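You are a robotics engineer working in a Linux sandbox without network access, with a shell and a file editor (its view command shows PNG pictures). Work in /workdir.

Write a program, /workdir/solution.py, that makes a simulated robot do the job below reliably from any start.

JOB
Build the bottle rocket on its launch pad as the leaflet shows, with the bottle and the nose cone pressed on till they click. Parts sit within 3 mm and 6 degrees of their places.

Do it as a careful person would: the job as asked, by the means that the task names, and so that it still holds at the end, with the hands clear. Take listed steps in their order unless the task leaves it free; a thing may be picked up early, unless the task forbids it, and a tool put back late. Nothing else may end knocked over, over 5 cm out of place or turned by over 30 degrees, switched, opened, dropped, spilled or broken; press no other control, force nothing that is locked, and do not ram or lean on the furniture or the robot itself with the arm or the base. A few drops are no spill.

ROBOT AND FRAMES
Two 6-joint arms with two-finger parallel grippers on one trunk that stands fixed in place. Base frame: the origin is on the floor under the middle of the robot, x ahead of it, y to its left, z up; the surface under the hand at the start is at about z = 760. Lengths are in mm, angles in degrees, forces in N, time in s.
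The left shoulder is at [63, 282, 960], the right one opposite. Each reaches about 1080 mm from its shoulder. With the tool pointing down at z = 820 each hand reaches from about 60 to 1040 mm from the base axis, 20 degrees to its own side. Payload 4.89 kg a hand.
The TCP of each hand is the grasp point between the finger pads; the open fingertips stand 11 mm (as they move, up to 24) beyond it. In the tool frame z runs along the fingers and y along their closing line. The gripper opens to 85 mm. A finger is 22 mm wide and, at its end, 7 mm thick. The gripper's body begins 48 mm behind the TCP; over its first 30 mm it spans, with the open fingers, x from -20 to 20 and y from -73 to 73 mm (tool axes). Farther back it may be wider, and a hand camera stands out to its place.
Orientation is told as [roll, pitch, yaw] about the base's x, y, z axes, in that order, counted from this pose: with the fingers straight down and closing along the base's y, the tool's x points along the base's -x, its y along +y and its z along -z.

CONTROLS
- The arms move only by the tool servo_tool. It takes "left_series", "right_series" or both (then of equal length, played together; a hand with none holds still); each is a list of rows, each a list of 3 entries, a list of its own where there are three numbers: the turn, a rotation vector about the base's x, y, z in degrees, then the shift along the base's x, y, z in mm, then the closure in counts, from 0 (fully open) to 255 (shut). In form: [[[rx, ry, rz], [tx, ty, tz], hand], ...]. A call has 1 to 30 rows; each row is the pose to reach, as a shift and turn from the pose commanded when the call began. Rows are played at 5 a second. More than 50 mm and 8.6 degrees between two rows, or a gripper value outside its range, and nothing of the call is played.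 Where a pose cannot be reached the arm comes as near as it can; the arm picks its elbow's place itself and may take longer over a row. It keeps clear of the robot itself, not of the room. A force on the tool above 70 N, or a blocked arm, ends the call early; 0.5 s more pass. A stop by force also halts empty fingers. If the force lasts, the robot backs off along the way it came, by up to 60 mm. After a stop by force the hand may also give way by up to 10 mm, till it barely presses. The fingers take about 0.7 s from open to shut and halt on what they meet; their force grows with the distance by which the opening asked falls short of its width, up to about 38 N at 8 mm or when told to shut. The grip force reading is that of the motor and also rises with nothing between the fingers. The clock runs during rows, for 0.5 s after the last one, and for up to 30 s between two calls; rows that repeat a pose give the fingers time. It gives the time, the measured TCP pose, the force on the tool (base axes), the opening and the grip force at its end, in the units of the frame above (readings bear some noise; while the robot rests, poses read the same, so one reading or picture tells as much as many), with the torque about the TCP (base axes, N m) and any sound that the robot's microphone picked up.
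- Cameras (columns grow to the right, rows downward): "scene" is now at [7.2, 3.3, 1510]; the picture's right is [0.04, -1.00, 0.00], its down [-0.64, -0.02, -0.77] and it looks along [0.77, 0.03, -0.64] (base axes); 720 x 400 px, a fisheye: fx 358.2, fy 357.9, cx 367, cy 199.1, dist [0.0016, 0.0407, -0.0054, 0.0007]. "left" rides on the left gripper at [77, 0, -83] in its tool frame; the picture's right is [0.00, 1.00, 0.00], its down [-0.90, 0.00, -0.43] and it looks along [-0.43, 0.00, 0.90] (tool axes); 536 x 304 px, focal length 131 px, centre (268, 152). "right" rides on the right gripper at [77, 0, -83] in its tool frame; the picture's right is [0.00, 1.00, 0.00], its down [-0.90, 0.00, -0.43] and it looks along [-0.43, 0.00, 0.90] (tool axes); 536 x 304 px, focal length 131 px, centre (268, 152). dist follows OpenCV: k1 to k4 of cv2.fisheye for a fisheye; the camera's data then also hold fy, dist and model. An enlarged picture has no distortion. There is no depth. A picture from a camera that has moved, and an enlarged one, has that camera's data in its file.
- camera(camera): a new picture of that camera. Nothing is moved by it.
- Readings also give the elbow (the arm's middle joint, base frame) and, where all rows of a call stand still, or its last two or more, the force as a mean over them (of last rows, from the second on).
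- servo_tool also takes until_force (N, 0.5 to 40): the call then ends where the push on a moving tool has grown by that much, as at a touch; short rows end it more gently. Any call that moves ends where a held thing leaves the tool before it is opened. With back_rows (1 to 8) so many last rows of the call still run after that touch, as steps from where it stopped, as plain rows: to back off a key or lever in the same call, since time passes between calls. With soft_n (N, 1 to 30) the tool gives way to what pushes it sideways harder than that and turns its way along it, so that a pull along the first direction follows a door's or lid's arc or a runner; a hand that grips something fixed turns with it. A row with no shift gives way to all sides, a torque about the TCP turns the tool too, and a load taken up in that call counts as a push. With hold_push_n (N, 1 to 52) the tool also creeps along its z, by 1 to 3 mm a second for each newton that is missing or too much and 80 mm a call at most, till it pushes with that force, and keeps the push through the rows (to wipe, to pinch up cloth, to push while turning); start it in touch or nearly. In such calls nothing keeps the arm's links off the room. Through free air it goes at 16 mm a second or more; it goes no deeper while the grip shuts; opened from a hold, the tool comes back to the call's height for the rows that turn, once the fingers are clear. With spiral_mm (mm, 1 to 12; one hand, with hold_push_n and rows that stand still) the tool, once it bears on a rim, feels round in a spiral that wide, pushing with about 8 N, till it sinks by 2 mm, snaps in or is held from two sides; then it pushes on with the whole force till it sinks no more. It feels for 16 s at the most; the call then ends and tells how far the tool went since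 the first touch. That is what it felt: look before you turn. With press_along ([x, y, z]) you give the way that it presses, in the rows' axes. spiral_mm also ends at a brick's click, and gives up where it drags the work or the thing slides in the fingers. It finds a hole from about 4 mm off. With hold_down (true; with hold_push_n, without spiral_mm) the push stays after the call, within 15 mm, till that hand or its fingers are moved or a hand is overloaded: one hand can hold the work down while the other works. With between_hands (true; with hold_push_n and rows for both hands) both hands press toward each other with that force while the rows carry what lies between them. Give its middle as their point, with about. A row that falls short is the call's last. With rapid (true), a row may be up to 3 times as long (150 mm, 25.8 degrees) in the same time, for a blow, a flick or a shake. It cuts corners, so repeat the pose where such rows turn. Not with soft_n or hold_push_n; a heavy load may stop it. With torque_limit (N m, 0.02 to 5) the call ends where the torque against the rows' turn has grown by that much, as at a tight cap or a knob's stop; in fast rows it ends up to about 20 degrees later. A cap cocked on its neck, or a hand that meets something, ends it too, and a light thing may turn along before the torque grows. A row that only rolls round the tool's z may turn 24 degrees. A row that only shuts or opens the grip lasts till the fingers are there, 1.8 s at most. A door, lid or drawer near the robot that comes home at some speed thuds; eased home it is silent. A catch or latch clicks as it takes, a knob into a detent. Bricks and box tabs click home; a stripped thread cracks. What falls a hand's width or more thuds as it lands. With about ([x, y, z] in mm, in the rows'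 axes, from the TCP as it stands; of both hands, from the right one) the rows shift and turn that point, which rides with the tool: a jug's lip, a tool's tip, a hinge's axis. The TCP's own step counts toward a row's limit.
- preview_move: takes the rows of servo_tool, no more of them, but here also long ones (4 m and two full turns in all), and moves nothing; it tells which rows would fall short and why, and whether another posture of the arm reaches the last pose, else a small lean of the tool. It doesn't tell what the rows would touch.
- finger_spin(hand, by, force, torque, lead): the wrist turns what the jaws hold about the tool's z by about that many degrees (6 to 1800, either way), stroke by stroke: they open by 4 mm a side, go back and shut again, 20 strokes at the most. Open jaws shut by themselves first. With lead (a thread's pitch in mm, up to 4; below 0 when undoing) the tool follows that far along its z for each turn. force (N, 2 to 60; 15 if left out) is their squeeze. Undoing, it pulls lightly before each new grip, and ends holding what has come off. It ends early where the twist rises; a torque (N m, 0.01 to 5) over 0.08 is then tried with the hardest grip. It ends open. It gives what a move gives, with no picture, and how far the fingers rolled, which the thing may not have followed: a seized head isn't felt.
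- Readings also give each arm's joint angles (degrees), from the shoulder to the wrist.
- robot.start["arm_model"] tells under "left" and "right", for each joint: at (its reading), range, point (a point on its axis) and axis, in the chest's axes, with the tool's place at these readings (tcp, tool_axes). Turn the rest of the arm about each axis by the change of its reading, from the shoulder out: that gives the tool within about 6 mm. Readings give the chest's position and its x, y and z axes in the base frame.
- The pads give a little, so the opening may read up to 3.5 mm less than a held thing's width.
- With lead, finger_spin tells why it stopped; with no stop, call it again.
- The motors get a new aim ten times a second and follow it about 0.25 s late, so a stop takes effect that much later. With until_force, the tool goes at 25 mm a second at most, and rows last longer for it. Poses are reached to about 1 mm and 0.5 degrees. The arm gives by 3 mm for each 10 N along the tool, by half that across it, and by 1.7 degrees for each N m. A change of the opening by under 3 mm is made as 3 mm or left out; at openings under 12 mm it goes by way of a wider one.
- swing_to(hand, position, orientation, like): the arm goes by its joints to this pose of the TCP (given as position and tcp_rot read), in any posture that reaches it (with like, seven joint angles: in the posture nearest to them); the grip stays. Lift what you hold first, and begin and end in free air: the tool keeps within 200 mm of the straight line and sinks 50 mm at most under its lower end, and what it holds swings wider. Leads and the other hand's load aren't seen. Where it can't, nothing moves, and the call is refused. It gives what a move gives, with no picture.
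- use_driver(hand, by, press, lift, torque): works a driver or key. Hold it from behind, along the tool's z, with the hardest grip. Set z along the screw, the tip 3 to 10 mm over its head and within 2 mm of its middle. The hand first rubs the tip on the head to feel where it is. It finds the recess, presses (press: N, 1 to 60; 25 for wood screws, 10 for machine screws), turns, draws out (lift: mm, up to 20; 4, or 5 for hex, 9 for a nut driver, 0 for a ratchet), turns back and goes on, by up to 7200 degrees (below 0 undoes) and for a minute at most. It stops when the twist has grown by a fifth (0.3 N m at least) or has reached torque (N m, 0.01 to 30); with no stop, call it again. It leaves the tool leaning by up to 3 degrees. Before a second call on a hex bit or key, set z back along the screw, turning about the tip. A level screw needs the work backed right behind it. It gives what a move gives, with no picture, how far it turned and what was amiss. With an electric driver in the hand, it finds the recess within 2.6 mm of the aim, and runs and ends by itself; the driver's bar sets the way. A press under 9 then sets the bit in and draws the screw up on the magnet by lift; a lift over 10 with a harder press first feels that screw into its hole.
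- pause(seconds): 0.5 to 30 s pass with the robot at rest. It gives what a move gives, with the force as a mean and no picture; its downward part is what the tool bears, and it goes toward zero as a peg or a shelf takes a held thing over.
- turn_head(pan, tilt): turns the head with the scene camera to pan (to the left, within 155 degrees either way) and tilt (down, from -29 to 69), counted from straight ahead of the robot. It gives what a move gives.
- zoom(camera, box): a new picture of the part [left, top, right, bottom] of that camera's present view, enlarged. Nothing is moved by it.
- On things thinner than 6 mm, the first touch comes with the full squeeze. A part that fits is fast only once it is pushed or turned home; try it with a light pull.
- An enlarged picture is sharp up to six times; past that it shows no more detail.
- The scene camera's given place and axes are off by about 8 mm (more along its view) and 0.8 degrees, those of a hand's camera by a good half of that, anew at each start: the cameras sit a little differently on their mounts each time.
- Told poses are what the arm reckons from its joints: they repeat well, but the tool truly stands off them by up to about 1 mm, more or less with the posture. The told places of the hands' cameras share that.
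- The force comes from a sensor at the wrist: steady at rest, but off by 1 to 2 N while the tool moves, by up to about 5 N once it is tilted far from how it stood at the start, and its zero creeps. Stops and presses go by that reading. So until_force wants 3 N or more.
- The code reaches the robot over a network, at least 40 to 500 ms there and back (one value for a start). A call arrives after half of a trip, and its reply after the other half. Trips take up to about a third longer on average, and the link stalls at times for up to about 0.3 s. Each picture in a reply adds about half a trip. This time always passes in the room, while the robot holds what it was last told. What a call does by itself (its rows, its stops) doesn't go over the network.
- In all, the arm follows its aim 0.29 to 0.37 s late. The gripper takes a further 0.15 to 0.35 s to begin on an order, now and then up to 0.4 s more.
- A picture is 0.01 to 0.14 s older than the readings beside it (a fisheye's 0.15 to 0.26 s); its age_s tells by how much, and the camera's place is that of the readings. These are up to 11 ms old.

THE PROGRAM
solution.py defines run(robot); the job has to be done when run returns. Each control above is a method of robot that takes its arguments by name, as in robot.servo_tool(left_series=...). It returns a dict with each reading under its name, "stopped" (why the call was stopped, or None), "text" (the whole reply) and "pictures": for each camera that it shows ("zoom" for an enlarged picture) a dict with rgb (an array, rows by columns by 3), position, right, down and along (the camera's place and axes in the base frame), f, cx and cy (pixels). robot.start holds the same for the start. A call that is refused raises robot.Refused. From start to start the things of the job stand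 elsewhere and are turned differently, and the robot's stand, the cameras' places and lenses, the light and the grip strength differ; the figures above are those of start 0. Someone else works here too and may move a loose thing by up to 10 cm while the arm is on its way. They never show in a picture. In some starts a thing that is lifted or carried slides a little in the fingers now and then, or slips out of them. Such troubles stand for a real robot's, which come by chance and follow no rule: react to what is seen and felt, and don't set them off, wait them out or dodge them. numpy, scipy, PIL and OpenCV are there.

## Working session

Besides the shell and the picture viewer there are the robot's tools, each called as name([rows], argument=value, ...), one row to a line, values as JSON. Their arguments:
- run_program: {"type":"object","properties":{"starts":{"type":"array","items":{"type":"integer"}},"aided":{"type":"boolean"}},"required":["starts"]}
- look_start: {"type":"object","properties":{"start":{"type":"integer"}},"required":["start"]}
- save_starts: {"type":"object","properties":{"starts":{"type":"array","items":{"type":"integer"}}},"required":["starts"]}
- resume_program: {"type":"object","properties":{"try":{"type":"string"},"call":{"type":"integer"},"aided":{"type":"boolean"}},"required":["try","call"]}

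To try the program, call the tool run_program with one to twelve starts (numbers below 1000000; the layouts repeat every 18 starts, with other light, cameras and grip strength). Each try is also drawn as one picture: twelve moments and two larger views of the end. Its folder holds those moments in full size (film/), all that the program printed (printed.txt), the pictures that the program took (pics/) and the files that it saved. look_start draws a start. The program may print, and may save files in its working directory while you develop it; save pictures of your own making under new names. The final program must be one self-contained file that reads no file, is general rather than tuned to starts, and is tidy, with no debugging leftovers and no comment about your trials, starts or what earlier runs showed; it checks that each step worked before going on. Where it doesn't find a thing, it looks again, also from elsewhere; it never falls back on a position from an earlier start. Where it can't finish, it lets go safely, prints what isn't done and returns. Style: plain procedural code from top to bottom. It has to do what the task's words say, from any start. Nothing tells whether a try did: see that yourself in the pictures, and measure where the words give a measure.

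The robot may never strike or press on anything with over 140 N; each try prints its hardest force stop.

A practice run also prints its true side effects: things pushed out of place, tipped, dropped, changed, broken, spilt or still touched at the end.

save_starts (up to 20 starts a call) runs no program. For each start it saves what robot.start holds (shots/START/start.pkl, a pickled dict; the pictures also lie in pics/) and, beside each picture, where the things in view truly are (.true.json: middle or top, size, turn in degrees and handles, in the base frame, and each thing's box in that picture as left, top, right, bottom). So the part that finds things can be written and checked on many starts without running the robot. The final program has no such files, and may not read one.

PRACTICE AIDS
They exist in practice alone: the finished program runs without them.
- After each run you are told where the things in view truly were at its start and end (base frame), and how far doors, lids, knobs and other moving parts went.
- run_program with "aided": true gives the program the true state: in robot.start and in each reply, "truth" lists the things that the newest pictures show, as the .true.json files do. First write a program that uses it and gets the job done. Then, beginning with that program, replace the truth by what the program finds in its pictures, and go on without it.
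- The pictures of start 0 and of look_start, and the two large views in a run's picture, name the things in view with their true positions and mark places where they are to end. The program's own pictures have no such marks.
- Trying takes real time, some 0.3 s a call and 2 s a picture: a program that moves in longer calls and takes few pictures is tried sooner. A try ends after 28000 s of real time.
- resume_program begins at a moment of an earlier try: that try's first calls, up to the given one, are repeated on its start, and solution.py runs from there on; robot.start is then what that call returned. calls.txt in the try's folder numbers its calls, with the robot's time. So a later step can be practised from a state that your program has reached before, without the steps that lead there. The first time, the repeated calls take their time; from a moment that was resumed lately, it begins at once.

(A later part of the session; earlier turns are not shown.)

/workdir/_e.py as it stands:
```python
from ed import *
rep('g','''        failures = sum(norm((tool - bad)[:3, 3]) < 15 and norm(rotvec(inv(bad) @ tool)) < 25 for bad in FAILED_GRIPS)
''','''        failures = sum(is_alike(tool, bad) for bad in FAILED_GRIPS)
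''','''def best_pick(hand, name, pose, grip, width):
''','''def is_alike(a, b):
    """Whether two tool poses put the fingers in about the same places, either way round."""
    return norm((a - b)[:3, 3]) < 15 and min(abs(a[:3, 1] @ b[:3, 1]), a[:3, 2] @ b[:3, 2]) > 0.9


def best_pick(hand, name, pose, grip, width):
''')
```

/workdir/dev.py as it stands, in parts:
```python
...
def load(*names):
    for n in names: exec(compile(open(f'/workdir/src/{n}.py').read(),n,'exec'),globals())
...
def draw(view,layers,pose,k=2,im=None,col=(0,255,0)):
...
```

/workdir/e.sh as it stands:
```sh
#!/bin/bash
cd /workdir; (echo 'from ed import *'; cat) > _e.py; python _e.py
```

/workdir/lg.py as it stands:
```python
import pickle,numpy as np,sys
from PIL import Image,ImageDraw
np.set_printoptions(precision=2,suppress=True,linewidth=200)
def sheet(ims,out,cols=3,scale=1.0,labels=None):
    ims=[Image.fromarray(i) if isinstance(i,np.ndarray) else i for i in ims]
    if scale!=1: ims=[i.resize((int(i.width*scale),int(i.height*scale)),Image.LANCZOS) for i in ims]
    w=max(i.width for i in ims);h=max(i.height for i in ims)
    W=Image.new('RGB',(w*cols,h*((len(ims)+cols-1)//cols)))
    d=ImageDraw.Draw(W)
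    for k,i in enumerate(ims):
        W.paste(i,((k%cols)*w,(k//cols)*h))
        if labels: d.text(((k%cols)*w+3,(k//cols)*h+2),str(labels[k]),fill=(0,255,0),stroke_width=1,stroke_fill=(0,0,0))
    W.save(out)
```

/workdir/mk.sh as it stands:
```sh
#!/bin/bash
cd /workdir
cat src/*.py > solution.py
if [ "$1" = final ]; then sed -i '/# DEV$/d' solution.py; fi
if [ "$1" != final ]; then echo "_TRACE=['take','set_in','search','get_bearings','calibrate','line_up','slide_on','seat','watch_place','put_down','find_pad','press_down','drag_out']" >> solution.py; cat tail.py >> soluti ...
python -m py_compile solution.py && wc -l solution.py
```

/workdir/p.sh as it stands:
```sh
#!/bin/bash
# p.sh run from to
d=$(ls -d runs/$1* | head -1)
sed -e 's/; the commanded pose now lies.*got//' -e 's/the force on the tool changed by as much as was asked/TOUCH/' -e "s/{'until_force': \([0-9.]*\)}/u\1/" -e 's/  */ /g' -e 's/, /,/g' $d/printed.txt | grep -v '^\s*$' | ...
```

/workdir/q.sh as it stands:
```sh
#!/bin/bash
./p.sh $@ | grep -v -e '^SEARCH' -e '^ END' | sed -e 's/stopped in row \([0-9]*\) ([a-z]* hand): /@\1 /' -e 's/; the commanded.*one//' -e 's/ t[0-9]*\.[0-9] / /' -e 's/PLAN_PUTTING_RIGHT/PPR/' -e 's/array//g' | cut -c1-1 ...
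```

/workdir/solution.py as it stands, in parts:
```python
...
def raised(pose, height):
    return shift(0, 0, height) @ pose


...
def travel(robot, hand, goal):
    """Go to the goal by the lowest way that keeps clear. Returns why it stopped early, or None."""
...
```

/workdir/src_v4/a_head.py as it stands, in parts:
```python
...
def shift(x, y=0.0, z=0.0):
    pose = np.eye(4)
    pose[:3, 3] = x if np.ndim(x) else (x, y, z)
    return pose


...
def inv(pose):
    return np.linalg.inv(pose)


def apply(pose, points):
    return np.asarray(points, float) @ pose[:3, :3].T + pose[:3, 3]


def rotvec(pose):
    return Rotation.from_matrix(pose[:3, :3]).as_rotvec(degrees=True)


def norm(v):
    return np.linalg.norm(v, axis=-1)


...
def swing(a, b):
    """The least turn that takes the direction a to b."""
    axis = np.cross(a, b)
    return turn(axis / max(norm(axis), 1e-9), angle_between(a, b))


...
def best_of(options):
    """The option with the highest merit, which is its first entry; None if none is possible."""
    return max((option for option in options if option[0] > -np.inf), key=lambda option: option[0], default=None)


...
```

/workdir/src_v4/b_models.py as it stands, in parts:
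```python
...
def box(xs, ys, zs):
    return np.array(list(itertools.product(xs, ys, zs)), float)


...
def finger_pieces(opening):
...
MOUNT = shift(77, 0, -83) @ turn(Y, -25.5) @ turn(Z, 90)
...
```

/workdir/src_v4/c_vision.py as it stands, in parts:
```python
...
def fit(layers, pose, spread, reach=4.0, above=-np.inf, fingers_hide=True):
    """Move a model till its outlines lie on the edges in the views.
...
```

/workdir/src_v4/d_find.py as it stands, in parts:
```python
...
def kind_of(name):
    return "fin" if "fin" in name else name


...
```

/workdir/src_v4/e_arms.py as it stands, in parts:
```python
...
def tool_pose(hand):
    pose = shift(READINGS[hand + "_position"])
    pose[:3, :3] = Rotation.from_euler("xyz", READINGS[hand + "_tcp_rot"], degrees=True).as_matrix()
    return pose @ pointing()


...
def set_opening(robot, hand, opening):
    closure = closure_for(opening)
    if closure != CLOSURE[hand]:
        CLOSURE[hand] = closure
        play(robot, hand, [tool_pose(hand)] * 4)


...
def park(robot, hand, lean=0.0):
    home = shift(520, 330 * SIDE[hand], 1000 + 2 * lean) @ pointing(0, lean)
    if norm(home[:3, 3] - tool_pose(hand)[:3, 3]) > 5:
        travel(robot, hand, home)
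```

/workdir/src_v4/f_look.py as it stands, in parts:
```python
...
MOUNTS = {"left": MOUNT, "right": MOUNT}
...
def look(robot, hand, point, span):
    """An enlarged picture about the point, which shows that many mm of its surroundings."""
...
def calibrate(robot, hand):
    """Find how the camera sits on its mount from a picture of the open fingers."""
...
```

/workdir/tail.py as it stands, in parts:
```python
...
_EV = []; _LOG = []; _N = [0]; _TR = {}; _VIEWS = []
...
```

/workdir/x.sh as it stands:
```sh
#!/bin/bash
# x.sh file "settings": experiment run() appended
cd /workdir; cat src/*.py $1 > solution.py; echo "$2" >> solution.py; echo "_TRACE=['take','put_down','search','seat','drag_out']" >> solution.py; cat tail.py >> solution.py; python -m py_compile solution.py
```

View /workdir/o.png

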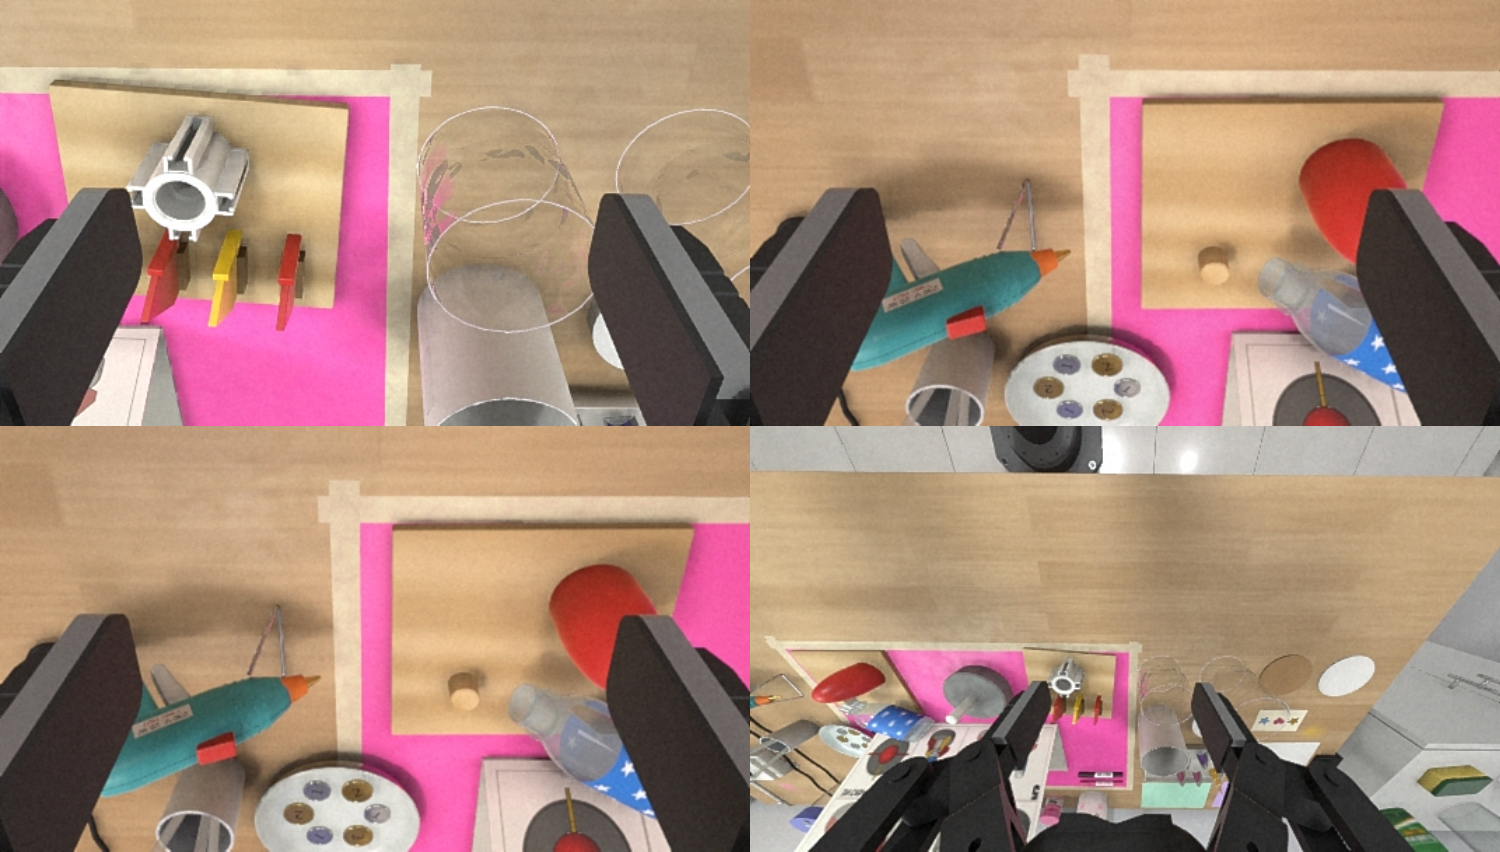

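```bash
cd /workdir; cat > t21.py <<'EOF'
from dev import *
import json
def view_file(d,n):
    j=json.load(open(f'{d}/pics/{n:03d}_zoom.json')); rgb=np.array(Image.open(f'{d}/pics/{n:03d}_zoom.png').convert('RGB'))
    A=np.array([j['right'],j['down'],j['along']]).T; U,_,V=np.linalg.svd(A); A=U@V
    cam=np.eye(4); cam[:3,:3]=A; cam[:3,3]=j['position']
    return dict(rgb=rgb,f=j['f'],centre=np.array([j['cx'],j['cy']])-.5,tool=cam@inv(MOUNT),camera=cam,opening=85.0)
if __name__=='__main__':
  ims=[]
  for d in sorted(glob.glob('runs/028_*')+glob.glob('runs/035_*')):
    ns=sorted(int(f[-12:-9]) for f in glob.glob(d+'/pics/0*_zoom.png'))[:2]
    out=d[5:]
    for n in ns:
        v=view_file(d,n); P=[apply(inv(MOUNT),p) for p in finger_pieces(85.)]
        p,q=fit([(v,P,'not bright')],v['camera'],(3,3,5,.35,.35,.35),8,fingers_hide=False)
        m=inv(v['camera'])@p
        out+=f' | {q:.2f} {m[:3,3].round(1)} {rotvec(m).round(2)}'
        if 'start33' in d: ims.append(draw(v,[(P,0)],p,1.5))
    print(out)
  sheet(ims,'o.png',cols=2)
EOF
python t21.py
```

```text
028_start18 | 0.79 [1.4 1.4 3.4] [-0.01  0.08  0.09] | 0.77 [1.4 1.6 3. ] [-0.02  0.06  0.03]
028_start19 | 0.83 [-0.8  0.6 -2.1] [-0.02  0.08  0.28] | 0.77 [-0.9  0.8 -2.6] [-0.03  0.03  0.14]
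028_start20 | 0.82 [-1.4 -2.  -5.3] [ 0.01 -0.08 -0.25] | 0.74 [-1.3 -1.6 -6. ] [ 0.03 -0.07 -0.09]
028_start21 | 1.00 [-2.6  0.7 -7.3] [-0.03  0.04  0.27] | 0.78 [-2.6  1.  -7.7] [-0.03 -0.03  0.14]
028_start22 | 0.74 [-0.7 -0.8  6.7] [ 0.05 -0.09 -0.06] | 0.78 [-0.8 -0.5  6.1] [ 0.04 -0.04 -0.02]
028_start23 | 0.86 [-0.6  0.7 -1.6] [-0.03  0.07  0.47] | 0.77 [-0.9  1.1 -2.3] [-0.02  0.04  0.19]
028_start24 | 0.80 [ 0.6 -0.6  1. ] [ 0.01 -0.07 -0.05] | 0.77 [ 0.5 -0.3  0.4] [ 0.01 -0.01 -0.03]
028_start25 | 1.00 [-1.2  1.2 -7.7] [-0.07 -0.12 -0.12] | 0.76 [-1.2  1.2 -7.7] [-0.07 -0.08 -0.06]
028_start26 | 0.79 [ 6.8 -1.8  3.3] [ 0.05  0.24 -0.07] | 0.77 [ 6.8 -1.5  2.7] [ 0.05  0.21 -0.06]
028_start27 | 0.68 [-2.8 -3.   4.5] [ 0.07 -0.2  -0.32] | 0.73 [-2.7 -2.8  4. ] [ 0.08 -0.14 -0.13]
028_start28 | 1.00 [ 5.1  1.9 -9.6] [-0.07  0.08 -0.02] | 0.78 [  4.9   2.3 -10.1] [-0.07  0.13 -0.08]
028_start29 | 0.98 [ 1.   1.5 -7.8] [-0.08  0.27  0.58] | 0.78 [ 0.8  1.7 -8.1] [-0.06  0.11  0.18]
035_start30 | 0.93 [-1.5  0.  -5.6] [-0.06 -0.2  -0.39] | 0.75 [2.9 1.1 9.9] [-0.02  0.14  0.09]
035_start31 | 0.76 [ 1.9 -0.6  5.7] [-0.02 -0.03 -0.09] | 0.90 [ 0.8 -1.6 -6.9] [-0.01 -0.03 -0.34]
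035_start32 | 0.79 [ 4.1 -5.3  0.6] [ 0.1   0.1  -0.19] | 0.82 [-3.2 -4.1 -2.8] [ 0.11 -0.11 -0.  ]
035_start33 | 0.99 [-2.3  3.1 -9.1] [-0.11  0.09  0.51] | 0.41 [-0.6 -1.1 -7.1] [-0.04  0.01  0.02]
035_start34 | 0.94 [  1.7  -0.3 -11. ] [-0.02  0.05 -0.  ] | 0.71 [-2.4 -3.4  8.5] [ 0.08 -0.15 -0.24]
035_start35 | 0.86 [ 2.6  1.1 -1.6] [-0.04 -0.06 -0.16] | 0.86 [-4.1 -1.6 -5.9] [ 0.01 -0.17 -0.04]
035_start36 | 0.87 [-1.6 -3.2 -8.3] [ 0.06 -0.17 -0.04] | 0.87 [ 1.  -1.  -4.9] [0.   0.08 0.41]
035_start37 | 0.74 [-2.   3.9 10.6] [-0.05 -0.06  0.03] | 0.83 [ 0.8 -3.7 -1.8] [ 0.08 -0.07 -0.17]
035_start38 | 0.89 [-6.8  4.4 -4.6] [-0.14 -0.2  -0.  ] | 0.81 [-4.5 -1.4 -5.4] [ 0.04 -0.2  -0.03]
035_start39 | 0.82 [-2.9 -0.6 -1.5] [ 0.01 -0.03  0.18] | 0.99 [-1.3  3.1 -5.6] [-0.1   0.07  0.28]
035_start40 | 0.75 [-3.2  1.6 10.3] [-0.06 -0.08  0.04] | 0.77 [ 4.2 -0.7  1.3] [ 0.08  0.03 -0.14]
035_start41 | 0.87 [-0.7  3.1  1.3] [-0.08 -0.05 -0.07] | 0.85 [-2.3 -1.2 -5.5] [-0.05 -0.2  -0.44]
```

View /workdir/o.png

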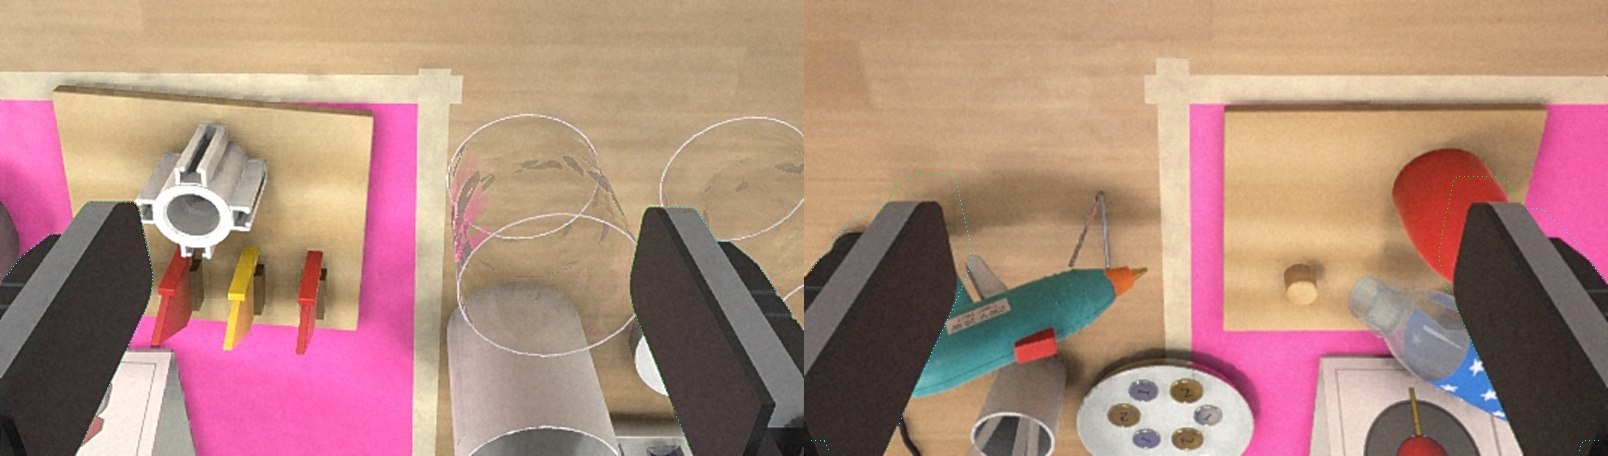

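```bash
cd /workdir; ./e.sh <<'EOF'
rep('f','''def calibrate(robot, hand):
    """Find how the camera sits on its mount from a picture of the open fingers."""
    view = look(robot, hand, apply(tool_pose(hand), (5, 0, 0)), 77)
    fingers = [apply(inv(MOUNT), piece) for piece in finger_pieces(view["opening"])]
    fitted, share = fit([(view, fingers, "not bright")], view["camera"], (3, 3, 5, 0.35, 0.35, 0.35), 8,
                        fingers_hide=False)
    if share > 0.6:
        MOUNTS[hand] = MOUNT @ inv(fitted) @ view["camera"]
    return share > 0.6
''','''def calibrate(robot, hand, lean):
    """Find how the camera sits on its mount from a picture of the open fingers."""
    park(robot, hand, lean)
    set_opening(robot, hand, 85)
    view = look(robot, hand, apply(tool_pose(hand), (5, 0, 0)), 77)
    fingers = [apply(inv(MOUNT), piece) for piece in finger_pieces(view["opening"])]
    options = []
    for offset in box((0, -5, 5), (0, -5, 5), (0, -7, 7)):
        fitted, share = fit([(view, fingers, "not bright")], view["camera"] @ shift(offset),
                            (3, 3, 5, 0.35, 0.35, 0.35), 8, fingers_hide=False)
        options.append((share - norm(offset) / 200, fitted))
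    share, fitted = best_of(options)
    if share > 0.6:
        MOUNTS[hand] = MOUNT @ inv(fitted) @ view["camera"]
    return share > 0.6
''','''        park(robot, hand)
        set_opening(robot, hand, 85)
        if not (calibrate(robot, hand) or calibrate(robot, hand)):
''','''        if not any(calibrate(robot, hand, lean) for lean in (0, -20, 25)):
''')
rep('g','''    Upright is best. Else it stays turned as at that pose, or gets a quarter turn if that is head
    down, with its top toward the robot.
''','''    Upright is best, but the bottle is laid on its side. Else a part stays turned as at that pose,
    or gets a quarter turn if that is head down, with its top toward the robot.
''','''    attitudes = [(40 - 120''','''    if kind == "bottle":
        lying = [swing(held[2, :3] * (1, 1, 0), -Z)]
    attitudes = [(40 - 120''')
rep('d','''    least, most = {"collar": (1200, 7000), "fin": (120, 6000), "cone": (1500, 15000), "bottle": (500, 15000)}[kind_of(name)]
''','''    least, most = PATCH_AREAS[kind_of(name)]
''','''STANDING = (5, 5, 0.3, 0.05, 0.05, 8)
''','''STANDING = (5, 5, 0.3, 0.05, 0.05, 8)    # how far an upright part may be off, along and about its axes
PATCH_AREAS = {"collar": (1200, 7000), "fin": (120, 6000), "cone": (1500, 15000), "bottle": (500, 15000)}
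''')
EOF
cat > t22.py <<'EOF'
from t21 import *
import time
for d in sorted(glob.glob('runs/035_*')+glob.glob('runs/034_*')+glob.glob('runs/033_*')):
    ns=sorted(int(f[-12:-9]) for f in glob.glob(d+'/pics/0*_zoom.png'))[:2]
    out=d[5:]
    for n in ns:
        v=view_file(d,n); P=[apply(inv(MOUNT),p) for p in finger_pieces(85.)]; t=time.time(); o=[]
        for off in box((0,-5,5),(0,-5,5),(0,-7,7)):
            p,q=fit([(v,P,'not bright')],v['camera']@shift(off),(3,3,5,.35,.35,.35),8,fingers_hide=False); o.append((q-norm(off)/200,p,off,q))
        q,p,off,q0=best_of(o); m=inv(v['camera'])@p
        out+=f' | {q:.2f} {off} {m[:3,3].round(1)} {rotvec(m).round(2)} good{sum(x[3]>q0-.08 for x in o)}'
    print(out,f'{time.time()-t:.1f}s')
EOF
python t22.py
```

```text
033_start1 | 0.80 [0. 0. 0.] [-0.8  1.2  2.4] [-0.03  0.16  0.39] good20 | 0.80 [0. 0. 0.] [ 0.4 -2.2  0.3] [ 0.05 -0.02 -0.17] good25 0.3s
033_start12 | 0.75 [0. 0. 0.] [-2.6 -2.5  8.3] [ 0.12 -0.08 -0.07] good16 | 1.00 [0. 0. 0.] [  2.   -3.2 -13.3] [0.03 0.08 0.17] good13 0.3s
033_start4 | 1.00 [0. 0. 0.] [ 2.9  3.2 -5. ] [-0.14  0.18  0.01] good15 | 0.73 [ 5. -5.  0.] [-3.2 -3.9  6.8] [-0.   -0.07  0.52] good14 0.3s
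033_start6 | 0.83 [0. 0. 0.] [-2.  -3.2 -2. ] [ 0.04 -0.08  0.07] good20 | 0.84 [0. 0. 0.] [ 0.9 -1.6 -5.1] [ 0.01 -0.04 -0.02] good21 0.3s
033_start7 | 0.86 [0. 0. 0.] [ 0.4 -3.1 -5.3] [ 0.05 -0.05 -0.2 ] good19 | 0.78 [0. 0. 0.] [-4.3  0.2  3. ] [ 0.05 -0.05  0.3 ] good19 0.3s
033_start8 | 0.82 [0. 0. 0.] [ 2.3 -1.5 -5. ] [0.02 0.07 0.16] good17 | 0.78 [ 0. -5.  0.] [0.8 2.  0.6] [-0.12 -0.14 -0.51] good16 0.3s
034_start1 | 0.80 [0. 0. 0.] [-0.8  1.2  2.4] [-0.03  0.16  0.39] good22 | 0.80 [0. 0. 0.] [ 0.4 -2.2  0.3] [ 0.05 -0.02 -0.18] good25 0.3s
034_start13 | 0.82 [0. 0. 0.] [-0.9 -3.7 -1.4] [ 0.13 -0.1  -0.16] good21 | 0.79 [0. 0. 0.] [-0.5  4.6  3.9] [-0.1  -0.1  -0.34] good20 0.4s
034_start16 | 0.75 [0. 0. 0.] [-3.3  0.   6.5] [-0.02 -0.16 -0.09] good20 | 0.71 [0. 0. 0.] [ 1.8  1.7 10.8] [0.01 0.13 0.15] good19 0.3s
034_start4 | 1.00 [0. 0. 0.] [ 2.9  3.2 -5. ] [-0.14  0.18  0.01] good15 | 0.74 [ 0. -5.  0.] [-3.5 -3.9  6.7] [-0.    0.05  0.45] good14 0.3s
034_start6 | 0.83 [0. 0. 0.] [-2.  -3.2 -2. ] [ 0.04 -0.09  0.06] good20 | 0.84 [0. 0. 0.] [ 0.9 -1.6 -5.1] [ 0.01 -0.04 -0.02] good21 0.3s
034_start9 | 0.77 [0. 0. 0.] [ 3.8 -5.2  4.1] [ 0.11  0.11 -0.1 ] good19 | 0.75 [0. 0. 0.] [ 2.9 -2.3  5.7] [0.07 0.21 0.25] good20 0.3s
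035_start30 | 0.93 [0. 0. 0.] [-1.5  0.  -5.6] [-0.06 -0.2  -0.39] good21 | 0.75 [0. 0. 0.] [2.9 1.1 9.9] [-0.02  0.14  0.09] good19 0.3s
035_start31 | 0.76 [0. 0. 0.] [ 1.9 -0.6  5.7] [-0.02 -0.03 -0.09] good22 | 0.90 [0. 0. 0.] [ 0.8 -1.6 -6.9] [-0.01 -0.03 -0.34] good17 0.3s
035_start32 | 0.79 [0. 0. 0.] [ 4.1 -5.3  0.6] [ 0.1   0.1  -0.19] good17 | 0.82 [0. 0. 0.] [-3.2 -4.1 -2.8] [ 0.11 -0.11 -0.  ] good20 0.3s
035_start33 | 0.99 [0. 0. 0.] [-2.3  3.1 -9.1] [-0.11  0.09  0.51] good12 | 0.91 [0. 5. 0.] [ -0.5   1.9 -13.4] [-0.    0.02  0.14] good10 0.3s
035_start34 | 0.94 [0. 0. 0.] [  1.7  -0.3 -11. ] [-0.02  0.05 -0.  ] good13 | 0.71 [0. 0. 0.] [-2.4 -3.4  8.5] [ 0.08 -0.15 -0.24] good16 0.3s
035_start35 | 0.86 [0. 0. 0.] [ 2.6  1.1 -1.6] [-0.04 -0.06 -0.16] good22 | 0.86 [0. 0. 0.] [-4.1 -1.6 -5.9] [ 0.01 -0.17 -0.04] good19 0.3s
035_start36 | 0.87 [0. 0. 0.] [-1.6 -3.2 -8.3] [ 0.06 -0.17 -0.04] good16 | 0.87 [0. 0. 0.] [ 1.  -1.  -4.9] [0.   0.08 0.41] good21 0.3s
035_start37 | 0.74 [0. 0. 0.] [-2.   3.9 10.6] [-0.05 -0.06  0.03] good21 | 0.83 [0. 0. 0.] [ 0.8 -3.7 -1.8] [ 0.08 -0.07 -0.17] good20 0.3s
035_start38 | 0.89 [0. 0. 0.] [-6.8  4.4 -4.6] [-0.14 -0.2  -0.  ] good10 | 0.81 [0. 0. 0.] [-4.5 -1.4 -5.4] [ 0.04 -0.2  -0.03] good18 0.3s
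035_start39 | 0.82 [0. 0. 0.] [-2.9 -0.6 -1.5] [ 0.01 -0.03  0.18] good23 | 0.99 [0. 0. 0.] [-1.3  3.1 -5.6] [-0.1   0.07  0.28] good17 0.3s
035_start40 | 0.75 [0. 0. 0.] [-3.2  1.6 10.3] [-0.06 -0.08  0.04] good19 | 0.77 [0. 0. 0.] [ 4.2 -0.7  1.3] [ 0.08  0.03 -0.14] good23 0.3s
035_start41 | 0.87 [0. 0. 0.] [-0.7  3.1  1.3] [-0.08 -0.05 -0.07] good17 | 0.85 [0. 0. 0.] [-2.3 -1.2 -5.5] [-0.05 -0.2  -0.44] good19 0.3s
```

```bash
cd /workdir; sed -i 's/box((0, -5, 5), (0, -5, 5), (0, -7, 7))/box((0, -5, 5), (0, -5, 5), (0, -9, 9))/' src/f_look.py
cat > x4.py <<'EOF'


# the first calibration view is refused, and chosen parts fail to go on three times
_S = {}
_calibrate = calibrate
def calibrate(robot, hand, lean):
    if lean == 0: return False
    r = _calibrate(robot, hand, lean); m = inv(MOUNT) @ MOUNTS[hand]
    print('CAL', hand, lean, r, inv(m)[:3, 3].round(1), rotvec(inv(m)).round(2)); return r
_slide_on = slide_on
def slide_on(robot, step, angle):
    if step in AT and _S.get(step, 0) < 3:
        _S[step] = _S.get(step, 0) + 1; _EV.append(f"<miss {step[:3]}#{_N[0]}>"); return False
    return _slide_on(robot, step, angle)
EOF
./x.sh x4.py "AT=['collar','yellow fin in front','bottle','cone']"
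```

```text
(no output)
```

run_program(starts=[33,30,40,37], aided=true)

```text
start 33: the program ran to its end; ended at 887 s after 510 calls; force stops 0; side effects: none; picture: runs/036_start33/film.png
truly, at the start (base frame, mm): launch pad middle [718.0, 24.0, 802.0], turned -81.0 degrees; fin collar middle [662.0, 222.0, 791.0], turned -95.0 degrees; rocket fin middle [751.0, 275.0, 800.0], turned -5.0 degrees; rocket fin middle [748.0, 235.0, 800.0], turned -5.0 degrees; rocket fin middle [744.0, 195.0, 800.0], turned -5.0 degrees; rocket fin middle [741.0, 155.0, 800.0], turned -5.0 degrees; rocket bottle middle [775.0, -178.0, 794.0], turned -32.0 degrees; nose cone middle [676.0, -192.0, 805.0], turned -89.0 degrees; short bottle sleeve middle [675.0, 405.0, 804.0], turned -90.0 degrees; tall bottle sleeve middle [675.0, 535.0, 817.0], turned -90.0 degrees; plain bank tube middle [805.0, 410.0, 810.0], turned -90.0 degrees; glue gun switch middle [715.0, -416.0, 846.0], turned to -12.0 degrees (shut -12.0, open 12.0); rocket second parts board middle [708.0, -230.0, 772.0], turned -89.0 degrees; slotted card lid middle [805.0, 540.0, 767.0], turned -90.0 degrees; rocket first parts board middle [704.0, 219.0, 770.0], turned -95.0 degrees; hot glue stick middle [715.0, -486.0, 865.0], turned 0.0 degrees
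truly, at the end (base frame, mm): launch pad middle [718.0, 24.0, 802.0], turned -81.0 degrees; fin collar middle [717.0, 24.0, 812.0], turned -90.0 degrees; rocket fin middle [718.0, 71.0, 824.0], turned 90.0 degrees; rocket fin middle [765.0, 23.0, 824.0], turned 0.0 degrees; rocket fin middle [717.0, -24.0, 824.0], turned -90.0 degrees; rocket fin middle [670.0, 24.0, 824.0], turned 180.0 degrees; rocket bottle middle [717.0, 24.0, 892.0], turned -133.0 degrees; nose cone middle [717.0, 24.0, 979.0], turned -69.0 degrees; short bottle sleeve middle [675.0, 405.0, 804.0], turned -90.0 degrees; glue gun switch middle [715.0, -416.0, 846.0], turned to -12.0 degrees (shut -12.0, open 12.0); hot glue stick middle [715.0, -486.0, 865.0], turned 0.0 degrees; hot glue gun middle [715.0, -446.0, 815.0], turned 90.0 degrees; glue gun trigger middle [715.0, -455.0, 804.0], slid to -0.0 (shut 0.0, open 10.0); tall bottle sleeve middle [675.0, 535.0, 817.0], turned -90.0 degrees; rocket second parts board middle [708.0, -230.0, 772.0], turned -89.0 degrees; rocket first parts board middle [704.0, 218.0, 770.0], turned -95.0 degrees
truly, parts that move: glue gun switch turns from -12 (shut) to 12 (open) degrees: -12 at the start, -12 to -12 on the way, -12 at the end; glue gun trigger slides from 0 (shut) to 10 (open) mm: -0 at the start, -0 to -0 on the way, -0 at the end
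                                                                                                                                                                                                                                                                                                                                                                                                                                                                                                                                                                                                                                                                                                                                                                                                                                                                                                                                                                                                                                                                                                                                                                                                                                                                                                                                                                                                                                                                                                                                                                                                                                                                                                                                                                                                                                                                                                                                                                                                                                                                                                                                                                                                                                                                                                      END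 ['cone'] 510 <miss col#40> <miss col#51> <miss col#62> yel20#184 <miss yel#188> <miss yel#199> <miss yel#210> DROP#213 DROP#236 yel19#264 <miss bot#329> bot5#340 <miss bot#348> <miss bot#359> bot6#394 snap#408 <miss con#433> <miss con#444> <miss con#455> con7#487 DROP#499 snap#505

start 30: the program ran to its end; ended at 896 s after 525 calls; force stops 0; side effects: none; picture: runs/036_start30/film.png
truly, at the start (base frame, mm): launch pad middle [849.0, -51.0, 802.0], turned -74.0 degrees; fin collar middle [818.0, 140.0, 791.0], turned -87.0 degrees; rocket fin middle [899.0, 205.0, 800.0], turned 3.0 degrees; rocket fin middle [901.0, 165.0, 800.0], turned 3.0 degrees; rocket fin middle [904.0, 125.0, 800.0], turned 3.0 degrees; rocket fin middle [906.0, 85.0, 800.0], turned 3.0 degrees; rocket bottle middle [920.0, -263.0, 795.0], turned 10.0 degrees; nose cone middle [830.0, -238.0, 805.0], turned -94.0 degrees; glue gun switch middle [865.0, -466.0, 846.0], turned to -12.0 degrees (shut -12.0, open 12.0); short bottle sleeve middle [825.0, 355.0, 804.0], turned -90.0 degrees; rocket second parts board middle [860.0, -278.0, 772.0], turned -94.0 degrees; rocket first parts board middle [861.0, 142.0, 770.0], turned -87.0 degrees
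truly, at the end (base frame, mm): launch pad middle [849.0, -52.0, 802.0], turned -74.0 degrees; fin collar middle [849.0, -52.0, 812.0], turned 1.0 degrees; rocket fin middle [848.0, -4.0, 824.0], turned 91.0 degrees; rocket fin middle [801.0, -53.0, 824.0], turned -179.0 degrees; rocket fin middle [850.0, -100.0, 824.0], turned -89.0 degrees; rocket fin middle [896.0, -51.0, 824.0], turned 1.0 degrees; rocket bottle middle [849.0, -52.0, 892.0], turned -176.0 degrees; nose cone middle [849.0, -52.0, 979.0], turned -77.0 degrees; short bottle sleeve middle [825.0, 355.0, 804.0], turned -90.0 degrees; tall bottle sleeve middle [825.0, 485.0, 817.0], turned -90.0 degrees; glue gun switch middle [865.0, -466.0, 846.0], turned to -12.0 degrees (shut -12.0, open 12.0); rocket second parts board middle [860.0, -278.0, 772.0], turned -94.0 degrees; hot glue stick middle [865.0, -536.0, 865.0], turned 0.0 degrees; hot glue gun middle [865.0, -496.0, 815.0], turned 90.0 degrees; glue gun trigger middle [865.0, -505.0, 804.0], slid to -0.0 (shut 0.0, open 10.0)
truly, parts that move: glue gun switch turns from -12 (shut) to 12 (open) degrees: -12 at the start, -12 to -12 on the way, -12 at the end; glue gun trigger slides from 0 (shut) to 10 (open) mm: -0 at the start, -0 to -0 on the way, -0 at the end
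                                                                                                                                                                                                                                                                                                                                                                                                                                                                                                                                                                                                                                                                                                                                                                                                                                                                                                                                                                                                                                                                                                                                                                                                                                                                                                                                                                                                                                                                                                                                                                                                                                                                                                                                                                                                                                                                                                                                                                                                                                                                                                                                                                                                                                                                                             END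 ['cone'] 525 <miss col#40> col5#47 <miss col#51> <miss col#62> take!#86 DROP#108 take!#109 red7#162 red3#191 <miss yel#225> <miss yel#236> <miss yel#251> <miss bot#353> <miss bot#364> <miss bot#375> bot5#379 DROP#399 spiral#418 snap#427 <miss con#452> <miss con#463> <miss con#474> snap#520

start 40: the program ran to its end; ended at 851 s after 506 calls; force stops 0; side effects: none; picture: runs/036_start40/film.png
truly, at the start (base frame, mm): launch pad middle [790.0, 39.0, 802.0], turned -78.0 degrees; fin collar middle [765.0, 229.0, 791.0], turned -83.0 degrees; rocket fin middle [842.0, 299.0, 800.0], turned 7.0 degrees; rocket fin middle [847.0, 260.0, 800.0], turned 7.0 degrees; rocket fin middle [851.0, 220.0, 800.0], turned 7.0 degrees; rocket fin middle [856.0, 180.0, 800.0], turned 7.0 degrees; rocket bottle middle [853.0, -205.0, 842.0], turned -86.0 degrees; nose cone middle [781.0, -130.0, 805.0], turned -86.0 degrees; short bottle sleeve middle [775.0, 455.0, 804.0], turned -90.0 degrees; rocket first parts board middle [808.0, 235.0, 770.0], turned -83.0 degrees; tall bottle sleeve middle [775.0, 585.0, 817.0], turned -90.0 degrees; plain bank tube middle [905.0, 460.0, 810.0], turned -90.0 degrees; glue gun switch middle [815.0, -366.0, 846.0], turned to -12.0 degrees (shut -12.0, open 12.0); rocket second parts board middle [816.0, -165.0, 772.0], turned -86.0 degrees
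truly, at the end (base frame, mm): launch pad middle [790.0, 39.0, 802.0], turned -78.0 degrees; fin collar middle [790.0, 39.0, 812.0], turned 91.0 degrees; rocket fin middle [790.0, 87.0, 824.0], turned 91.0 degrees; rocket fin middle [743.0, 38.0, 824.0], turned -179.0 degrees; rocket fin middle [791.0, -9.0, 824.0], turned -89.0 degrees; rocket fin middle [838.0, 40.0, 824.0], turned 1.0 degrees; rocket bottle middle [790.0, 39.0, 892.0], turned -88.0 degrees; nose cone middle [790.0, 39.0, 979.0], turned -81.0 degrees; glue gun switch middle [815.0, -366.0, 846.0], turned to -12.0 degrees (shut -12.0, open 12.0); short bottle sleeve middle [775.0, 455.0, 804.0], turned -90.0 degrees; hot glue gun middle [815.0, -396.0, 815.0], turned 90.0 degrees; glue gun trigger middle [815.0, -405.0, 804.0], slid to -0.0 (shut 0.0, open 10.0); rocket first parts board middle [808.0, 234.0, 770.0], turned -83.0 degrees; tall bottle sleeve middle [775.0, 585.0, 817.0], turned -90.0 degrees; rocket second parts board middle [816.0, -165.0, 772.0], turned -86.0 degrees
truly, parts that move: glue gun switch turns from -12 (shut) to 12 (open) degrees: -12 at the start, -12 to -12 on the way, -12 at the end; glue gun trigger slides from 0 (shut) to 10 (open) mm: -0 at the start, -0 to -0 on the way, -0 at the end
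                                                                                                                                                                                                                                                                                                                                                                                                                                                                                                                                                                                                                                                                                                                                                                                                                                                                                                                                                                                                                                                                                                                                                                                                                                                                                                                                                                                                                                                                                                                                                                                                                                                                                                                                                                                                                                                                                                                                                                                                                                                                                                                                                                                                                                                                                                                                            END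 ['cone'] 506 take!#23 <miss col#59> <miss col#70> <miss col#81> col4#115 <miss yel#207> <miss yel#218> <miss yel#229> <miss bot#330> <miss bot#341> <miss bot#361> snap#407 <miss con#436> <miss con#447> <miss con#458> DROP#460 con3#487 snap#501

start 37: the program ran to its end; ended at 771 s after 497 calls; force stops 0; side effects: none; picture: runs/036_start37/film.png
truly, at the start (base frame, mm): launch pad middle [853.0, 47.0, 802.0], turned -85.0 degrees; fin collar middle [818.0, 245.0, 791.0], turned -88.0 degrees; rocket fin middle [901.0, 308.0, 800.0], turned 2.0 degrees; rocket fin middle [902.0, 268.0, 800.0], turned 2.0 degrees; rocket fin middle [904.0, 228.0, 800.0], turned 2.0 degrees; rocket fin middle [905.0, 189.0, 800.0], turned 2.0 degrees; rocket bottle middle [859.0, -209.0, 794.0], turned 50.0 degrees; nose cone middle [828.0, -117.0, 805.0], turned -90.0 degrees; short bottle sleeve middle [825.0, 455.0, 804.0], turned -90.0 degrees; tall bottle sleeve middle [825.0, 585.0, 817.0], turned -90.0 degrees; rocket second parts board middle [860.0, -155.0, 772.0], turned -90.0 degrees; glue gun switch middle [865.0, -366.0, 846.0], turned to -12.0 degrees (shut -12.0, open 12.0); rocket first parts board middle [861.0, 247.0, 770.0], turned -88.0 degrees; plain bank tube middle [955.0, 460.0, 810.0], turned -90.0 degrees; hot glue gun middle [865.0, -396.0, 815.0], turned 90.0 degrees
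truly, at the end (base frame, mm): launch pad middle [853.0, 47.0, 802.0], turned -85.0 degrees; fin collar middle [853.0, 47.0, 812.0], turned -90.0 degrees; rocket fin middle [853.0, 95.0, 824.0], turned 90.0 degrees; rocket fin middle [805.0, 47.0, 824.0], turned 180.0 degrees; rocket fin middle [853.0, -1.0, 824.0], turned -90.0 degrees; rocket fin middle [901.0, 47.0, 824.0], turned 0.0 degrees; rocket bottle middle [853.0, 47.0, 892.0], turned -134.0 degrees; nose cone middle [853.0, 47.0, 979.0], turned -90.0 degrees; glue gun switch middle [865.0, -366.0, 846.0], turned to -12.0 degrees (shut -12.0, open 12.0); short bottle sleeve middle [825.0, 455.0, 804.0], turned -90.0 degrees; hot glue stick middle [865.0, -436.0, 865.0], turned 0.0 degrees; hot glue gun middle [865.0, -396.0, 815.0], turned 90.0 degrees; rocket first parts board middle [861.0, 247.0, 770.0], turned -88.0 degrees; tall bottle sleeve middle [825.0, 585.0, 817.0], turned -90.0 degrees; rocket second parts board middle [860.0, -155.0, 772.0], turned -90.0 degrees
truly, parts that move: glue gun switch turns from -12 (shut) to 12 (open) degrees: -12 at the start, -12 to -12 on the way, -12 at the end; glue gun trigger slides from 0 (shut) to 10 (open) mm: -0 at the start, -0 to -0 on the way, -0 at the end
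                                                                                                                                                                                                                                                                                                                                                                                                                                                                                                                                                                                                                                                                                                                                                                                                                                                                                                                                                                                                                                                                                                                                                                                                                                                                                                                                                                                                                                                                                                                                                                                                                                                                                                                                                                                                                                                                                                                                                                                                                                                                                                                                                                                                                                                                                                                                                                                END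 ['cone'] 497 <miss col#39> <miss col#50> <miss col#61> <miss yel#193> <miss yel#204> <miss yel#215> <miss bot#324> <miss bot#339> <miss bot#354> snap#399 <miss con#424> <miss con#435> <miss con#446> snap#492
```

```bash
cd /workdir; grep -h "^CAL " runs/036_*/printed.txt; grep -h "built\|Not done" runs/036_*/printed.txt; ./q.sh 036_start33 484 510 | cut -c1-190; echo; ./q.sh 036_start30 394 420 | cut -c1-190
```

```text
CAL left -20 True [-1.5  0.  -5.3] [-0.1 -0.2 -0.4]
CAL right -20 True [ 2.9  1.1 10.2] [-0.   0.1  0.1]
CAL left -20 True [-2.2  3.1 -9.1] [-0.1  0.1  0.5]
CAL right -20 True [ -0.6   1.7 -13.4] [-0.1  0.   0.1]
CAL left -20 True [-2.   3.9 11. ] [-0.1 -0.1  0. ]
CAL right -20 True [ 0.8 -3.7 -1.5] [ 0.1 -0.1 -0.2]
CAL left -20 True [-3.2  1.6 10.5] [-0.1 -0.1  0.1]
CAL right -20 True [ 4.2 -0.6  1.4] [ 0.1  0.  -0.2]
The rocket is built.
The rocket is built.
The rocket is built.
The rocket is built.
 see#484 bottle [716.5 23.7 817.5 -0.3 0.2] moved[-0.6 -0.1 -0.3] share 0.77 err[-0.2 -0.4 -1. 0. ] tilt0
 see#484 bottle [716.5 23.7 817.4 -0.3 0.2] moved[ 0. 0. -0.] share 0.77 err[-0.2 -0.4 -1.1 0. ] tilt0
 see#485 bottle [717.2 23.6 817.5 -0.3 0.3] moved[ 0.7 -0.2 0.1] share 0.80 err[ 0.5 -0.4 -1. 0. ] tilt0
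 see#485 bottle [717.2 23.5 817.5 -0.3 0.3] moved[-0. -0.1 0. ] share 0.80 err[ 0.5 -0.4 -1. 0. ] tilt0
 see#486 bottle [716.5 23.3 817.3 -0.3 0.3] moved[-0.7 -0.2 -0.3] share 0.73 err[-0.2 -0.6 -1.2 0. ] tilt0
 held#487 cone [ 715.6 23. 1010.9 149.5 1.1] moved[-2.3 -1.1 6.6] share 0.76 err[-0. -0.3 -0.1 0. ] tilt1
 #488 r n10 u5 p[720.1,25.1,995.1] r[0.1,-10.6,29.6] F[-0.2,-0.2,-0.1] w56.7/32 
 see#489 bottle [717.2 23.8 817.6 -0.3 0.3] moved[-0. 0.3 0. ] share 0.92 err[ 0.5 -0.1 -0.9 0. ] tilt0
 see#489 bottle [717.2 23.7 817.6 -0.3 0.3] moved[-0. -0. 0.] share 0.91 err[ 0.4 -0.1 -0.9 0. ] tilt0
 see#490 bottle [716.4 23.6 817.6 -0.3 0.2] moved[-0.7 -0.2 0. ] share 0.83 err[-0.3 -0.3 -0.9 0. ] tilt0
 held#491 cone [717.2 23.6 970.6 149.5 0.4] moved[-0.1 -0. -0.2] share 0.73 err[ 0.4 0.8 -0.4 0. ] tilt0
 #492 r n23 u5 p[720.5,25.2,969.9] r[-0.2,-10.4,30.0] F[-0.4,-0.3,0.0] w56.7/32 
 #493 r n21 u8.0 p[720.5,25.4,968.8] r[-0.2,-10.4,30.0] F[-0.4,-0.6,1.9] w56.7/32 @8 TOUCH 
 #494 r n5 p[720.5,25.5,968.8] r[-0.2,-10.4,30.0] F[-0.2,-0.5,0.5] w74.9/0 
 #495 r n9 p[710.1,19.3,1037.1] r[-0.2,-10.4,30.0] F[-0.1,-0.6,-0.3] w74.9/0 
SITS cone [ 0.1 -0.2 2.3] [ 0.2 -0. 0. ] 0.97
 #498 r n5 p[709.8,19.4,1038.9] r[-0.2,-10.5,30.0] F[0.0,0.1,3.4] w0.0/32 
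 #499 r n4 p[716.6,22.7,1064.2] r[0.2,-1.7,21.7] F[-0.6,-0.3,0.0] w0.0/26 @3 the held thing left the tool 
 #500 r n0 {'seconds': 1.5} p[716.8,22.8,1064.1] r[0.2,-1.7,21.7] F[-0.2,-0.3,-0.4] w0.0/26 
TRAVEL @3 the held thing left the tool
SITS cone [ 0. -0.2 2.4] [ 0.2 0.2 -0. ] 0.93
 #503 r n2 p[718.2,23.9,1070.6] r[-0.1,0.0,19.9] F[-0.5,-0.2,-0.1] w0.0/26 
 #504 r n23 u4 p[718.3,23.8,1040.0] r[-0.1,0.0,19.9] F[-0.1,-0.4,1.0] w0.0/32 @19 TOUCH 
 #505 r n29 u35 p[718.3,24.4,1038.9] r[0.2,-0.5,19.9] F[-0.4,-0.5,2.6] w0.0/32 @19 TOUCH {'heard': 'snap'}
 #506 r n5 p[717.8,23.4,1069.8] r[-0.1,0.2,19.9] F[-0.4,-0.8,-0.4] w0.0/26 
SITS cone [-0.3 -0.3 2.4] [ 0.1 -0.1 0. ] 0.94
SEAT cone -> True
 #509 l n11 p[519.2,330.1,1000.4] r[-0.2,-0.1,-0.1] F[2.0,0.5,1.2] w85.0/0 
 #510 r n15 p[519.8,-329.8,999.4] r[0.2,0.1,0.3] F[-0.2,-0.3,0.2] w0.0/26 
The rocket is built.

 see#394 bottle [ 725.8 -107.1 785.6 -0.4 90.6] moved[-0. -0.6 -1.8] share 0.97 err[-0.7 -0.7 -1.1 0. ] tilt91
 #395 r n2 p[594.8,-108.1,834.2] r[-0.4,30.7,-179.5] F[-0.8,0.1,0.6] w70.8/0 
 #396 r n11 u5 p[619.0,-108.6,792.5] r[0.2,30.0,-179.3] F[-0.8,0.2,1.1] w70.8/0 
 see#397 bottle [ 726. -107. 786.4 -0. 91. ] moved[0.3 0.1 0.8] share 1.00 err[-0.5 -0.8 -0.8 0. ] tilt91
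 #398 r n2 u5 p[619.8,-107.5,792.3] r[-0.2,31.1,-179.5] F[-0.9,0.8,0.9] w70.8/0 
 #399 r n5 p[619.6,-107.6,792.3] r[-0.2,31.1,-179.4] F[-0.7,0.9,0.4] w53.1/0 @5 the held thing left the tool 
 #400 r n0 {'seconds': 1.5} p[619.6,-107.6,792.4] r[-0.2,31.1,-179.4] F[-1.0,0.8,0.2] w50.4/2 
 #401 r n14 p[619.6,-107.8,817.8] r[-0.2,31.1,-179.4] F[-0.5,0.6,-0.1] w50.4/2 
 #402 r n5 p[619.6,-107.8,817.8] r[-0.2,31.1,-179.4] F[-0.4,0.8,-0.1] w48.9/12 
 #403 r n4 p[619.7,-107.9,852.5] r[-0.2,31.0,-179.4] F[-0.5,1.2,-0.2] w48.9/13 
TAKE right bottle 52.8 -> True
 #404 r n24 p[765.1,-56.4,1015.1] r[-11.2,-58.3,33.4] F[-1.5,1.5,0.1] w48.9/13 
 #405 r n5 p[841.4,-53.9,991.5] r[0.1,-59.8,20.4] F[-1.6,2.0,1.0] w48.9/12 
 #406 l n14 p[751.9,44.9,977.7] r[0.3,-65.0,-45.2] F[1.8,-1.8,1.7] w84.9/0 
 see#407 collar [849.9 -53.7 790.2 0.7 0.1] moved[ 1.1 -2.2 0.8] share 0.45 err[ 0.8 -2.7 0.7 -0.3] tilt0
 see#407 collar [849.8 -53.6 790.3 0.7 0.1] moved[-0.1 0.1 0.1] share 0.46 err[ 0.7 -2.6 0.8 -0.3] tilt0
 see#408 collar [848.7 -52. 789.6 0.5 0.1] moved[-1.1 1.6 -0.7] share 0.70 err[-0.3 -1. 0.1 -0.5] tilt0
 see#408 collar [848.8 -51.9 789.5 0.6 0.1] moved[ 0.1 0. -0.1] share 0.71 err[-0.2 -0.9 -0. -0.4] tilt0
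 see#409 collar [848.8 -52.6 791.3 0.6 0.1] moved[ 0. -0.7 1.8] share 0.44 err[-0.2 -1.6 1.8 -0.4] tilt0
 held#410 bottle [850.2 -51.8 885.1 20.4 0.6] moved[ 2.1 -0.1 0.3] share 0.69 err[ 0.4 -1.7 -0.4 0. ] tilt0
 #411 r n8 u5 p[841.1,-53.7,958.2] r[0.5,-59.3,20.0] F[-0.7,1.3,1.0] w48.9/13 
 see#412 collar [848.8 -51.4 789.3 0.6 0. ] moved[ 0. 0.6 -0.2] share 0.63 err[-0.2 -0.4 -0.2 -0.4] tilt0
 see#412 collar [848.9 -51.3 789.3 0.6 0.1] moved[ 0. 0. -0.] share 0.63 err[-0.2 -0.3 -0.2 -0.4] tilt0
 see#413 collar [848.6 -52.3 791.3 0.6 0.1] moved[-0.3 -1. 2. ] share 0.46 err[-0.4 -1.3 1.8 -0.4] tilt0
 held#414 bottle [848.6 -50.9 851.8 20.4 0.3] moved[-0.4 0.2 -0.1] share 0.70 err[ 0.9 -1. -0.7 0. ] tilt1
 #415 r n27 u5 p[841.2,-54.6,948.8] r[0.0,-59.6,20.5] F[-1.5,1.9,1.0] w48.9/12 @13 TOUCH 
 see#416 collar [848.7 -52.2 790.9 0.6 0.1] moved[-0.2 -0.9 1.7] share 0.44 err[-0.4 -1.2 1.4 -0.4] tilt0
 held#417 bottle [850.5 -51.6 842.5 20.4 0.8] moved[1. 0.4 0. ] share 0.66 err[ 0.5 -0.9 -1. 0. ] tilt1
 #418 r n3 {'hold_push_n': 8,'spiral_mm': 4,'press_along': [0,0,-1]} p[837.3,-57.0,920.5] r[-0.8,-60.0,19.1] F[1.5,2.0,8.7] w49.2/12 {'the right tool went since the first
 #419 r n13 u6.0 p[837.3,-57.0,919.3] r[-0.1,-60.1,18.5] F[-1.4,0.7,3.1] w49.2/12 @8 TOUCH 
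 #420 r n5 p[836.2,-57.0,918.4] r[-0.6,-59.4,18.9] F[-0.9,0.8,1.0] w71.1/0 
```

```bash
cd /workdir; ./e.sh <<'EOF'
rep('i','''    set_opening(robot, hand, 0)
    if choice is None or travel(robot, hand, raised(choice[1], 30)):
        return
    tool = choice[1]
''','''    if choice is None or travel(robot, hand, raised(choice[1], 30)):
        return
    set_opening(robot, hand, 0)
    tool = choice[1]
''')
EOF
./mk.sh final; grep -n -i "DEV\|report\|truth\|_TRACE\|open(" solution.py; awk 'length>120' solution.py; rm -rf src_v5; cp -r src src_v5; cp solution.py solution_v5.py
```

```text
1594 solution.py
```

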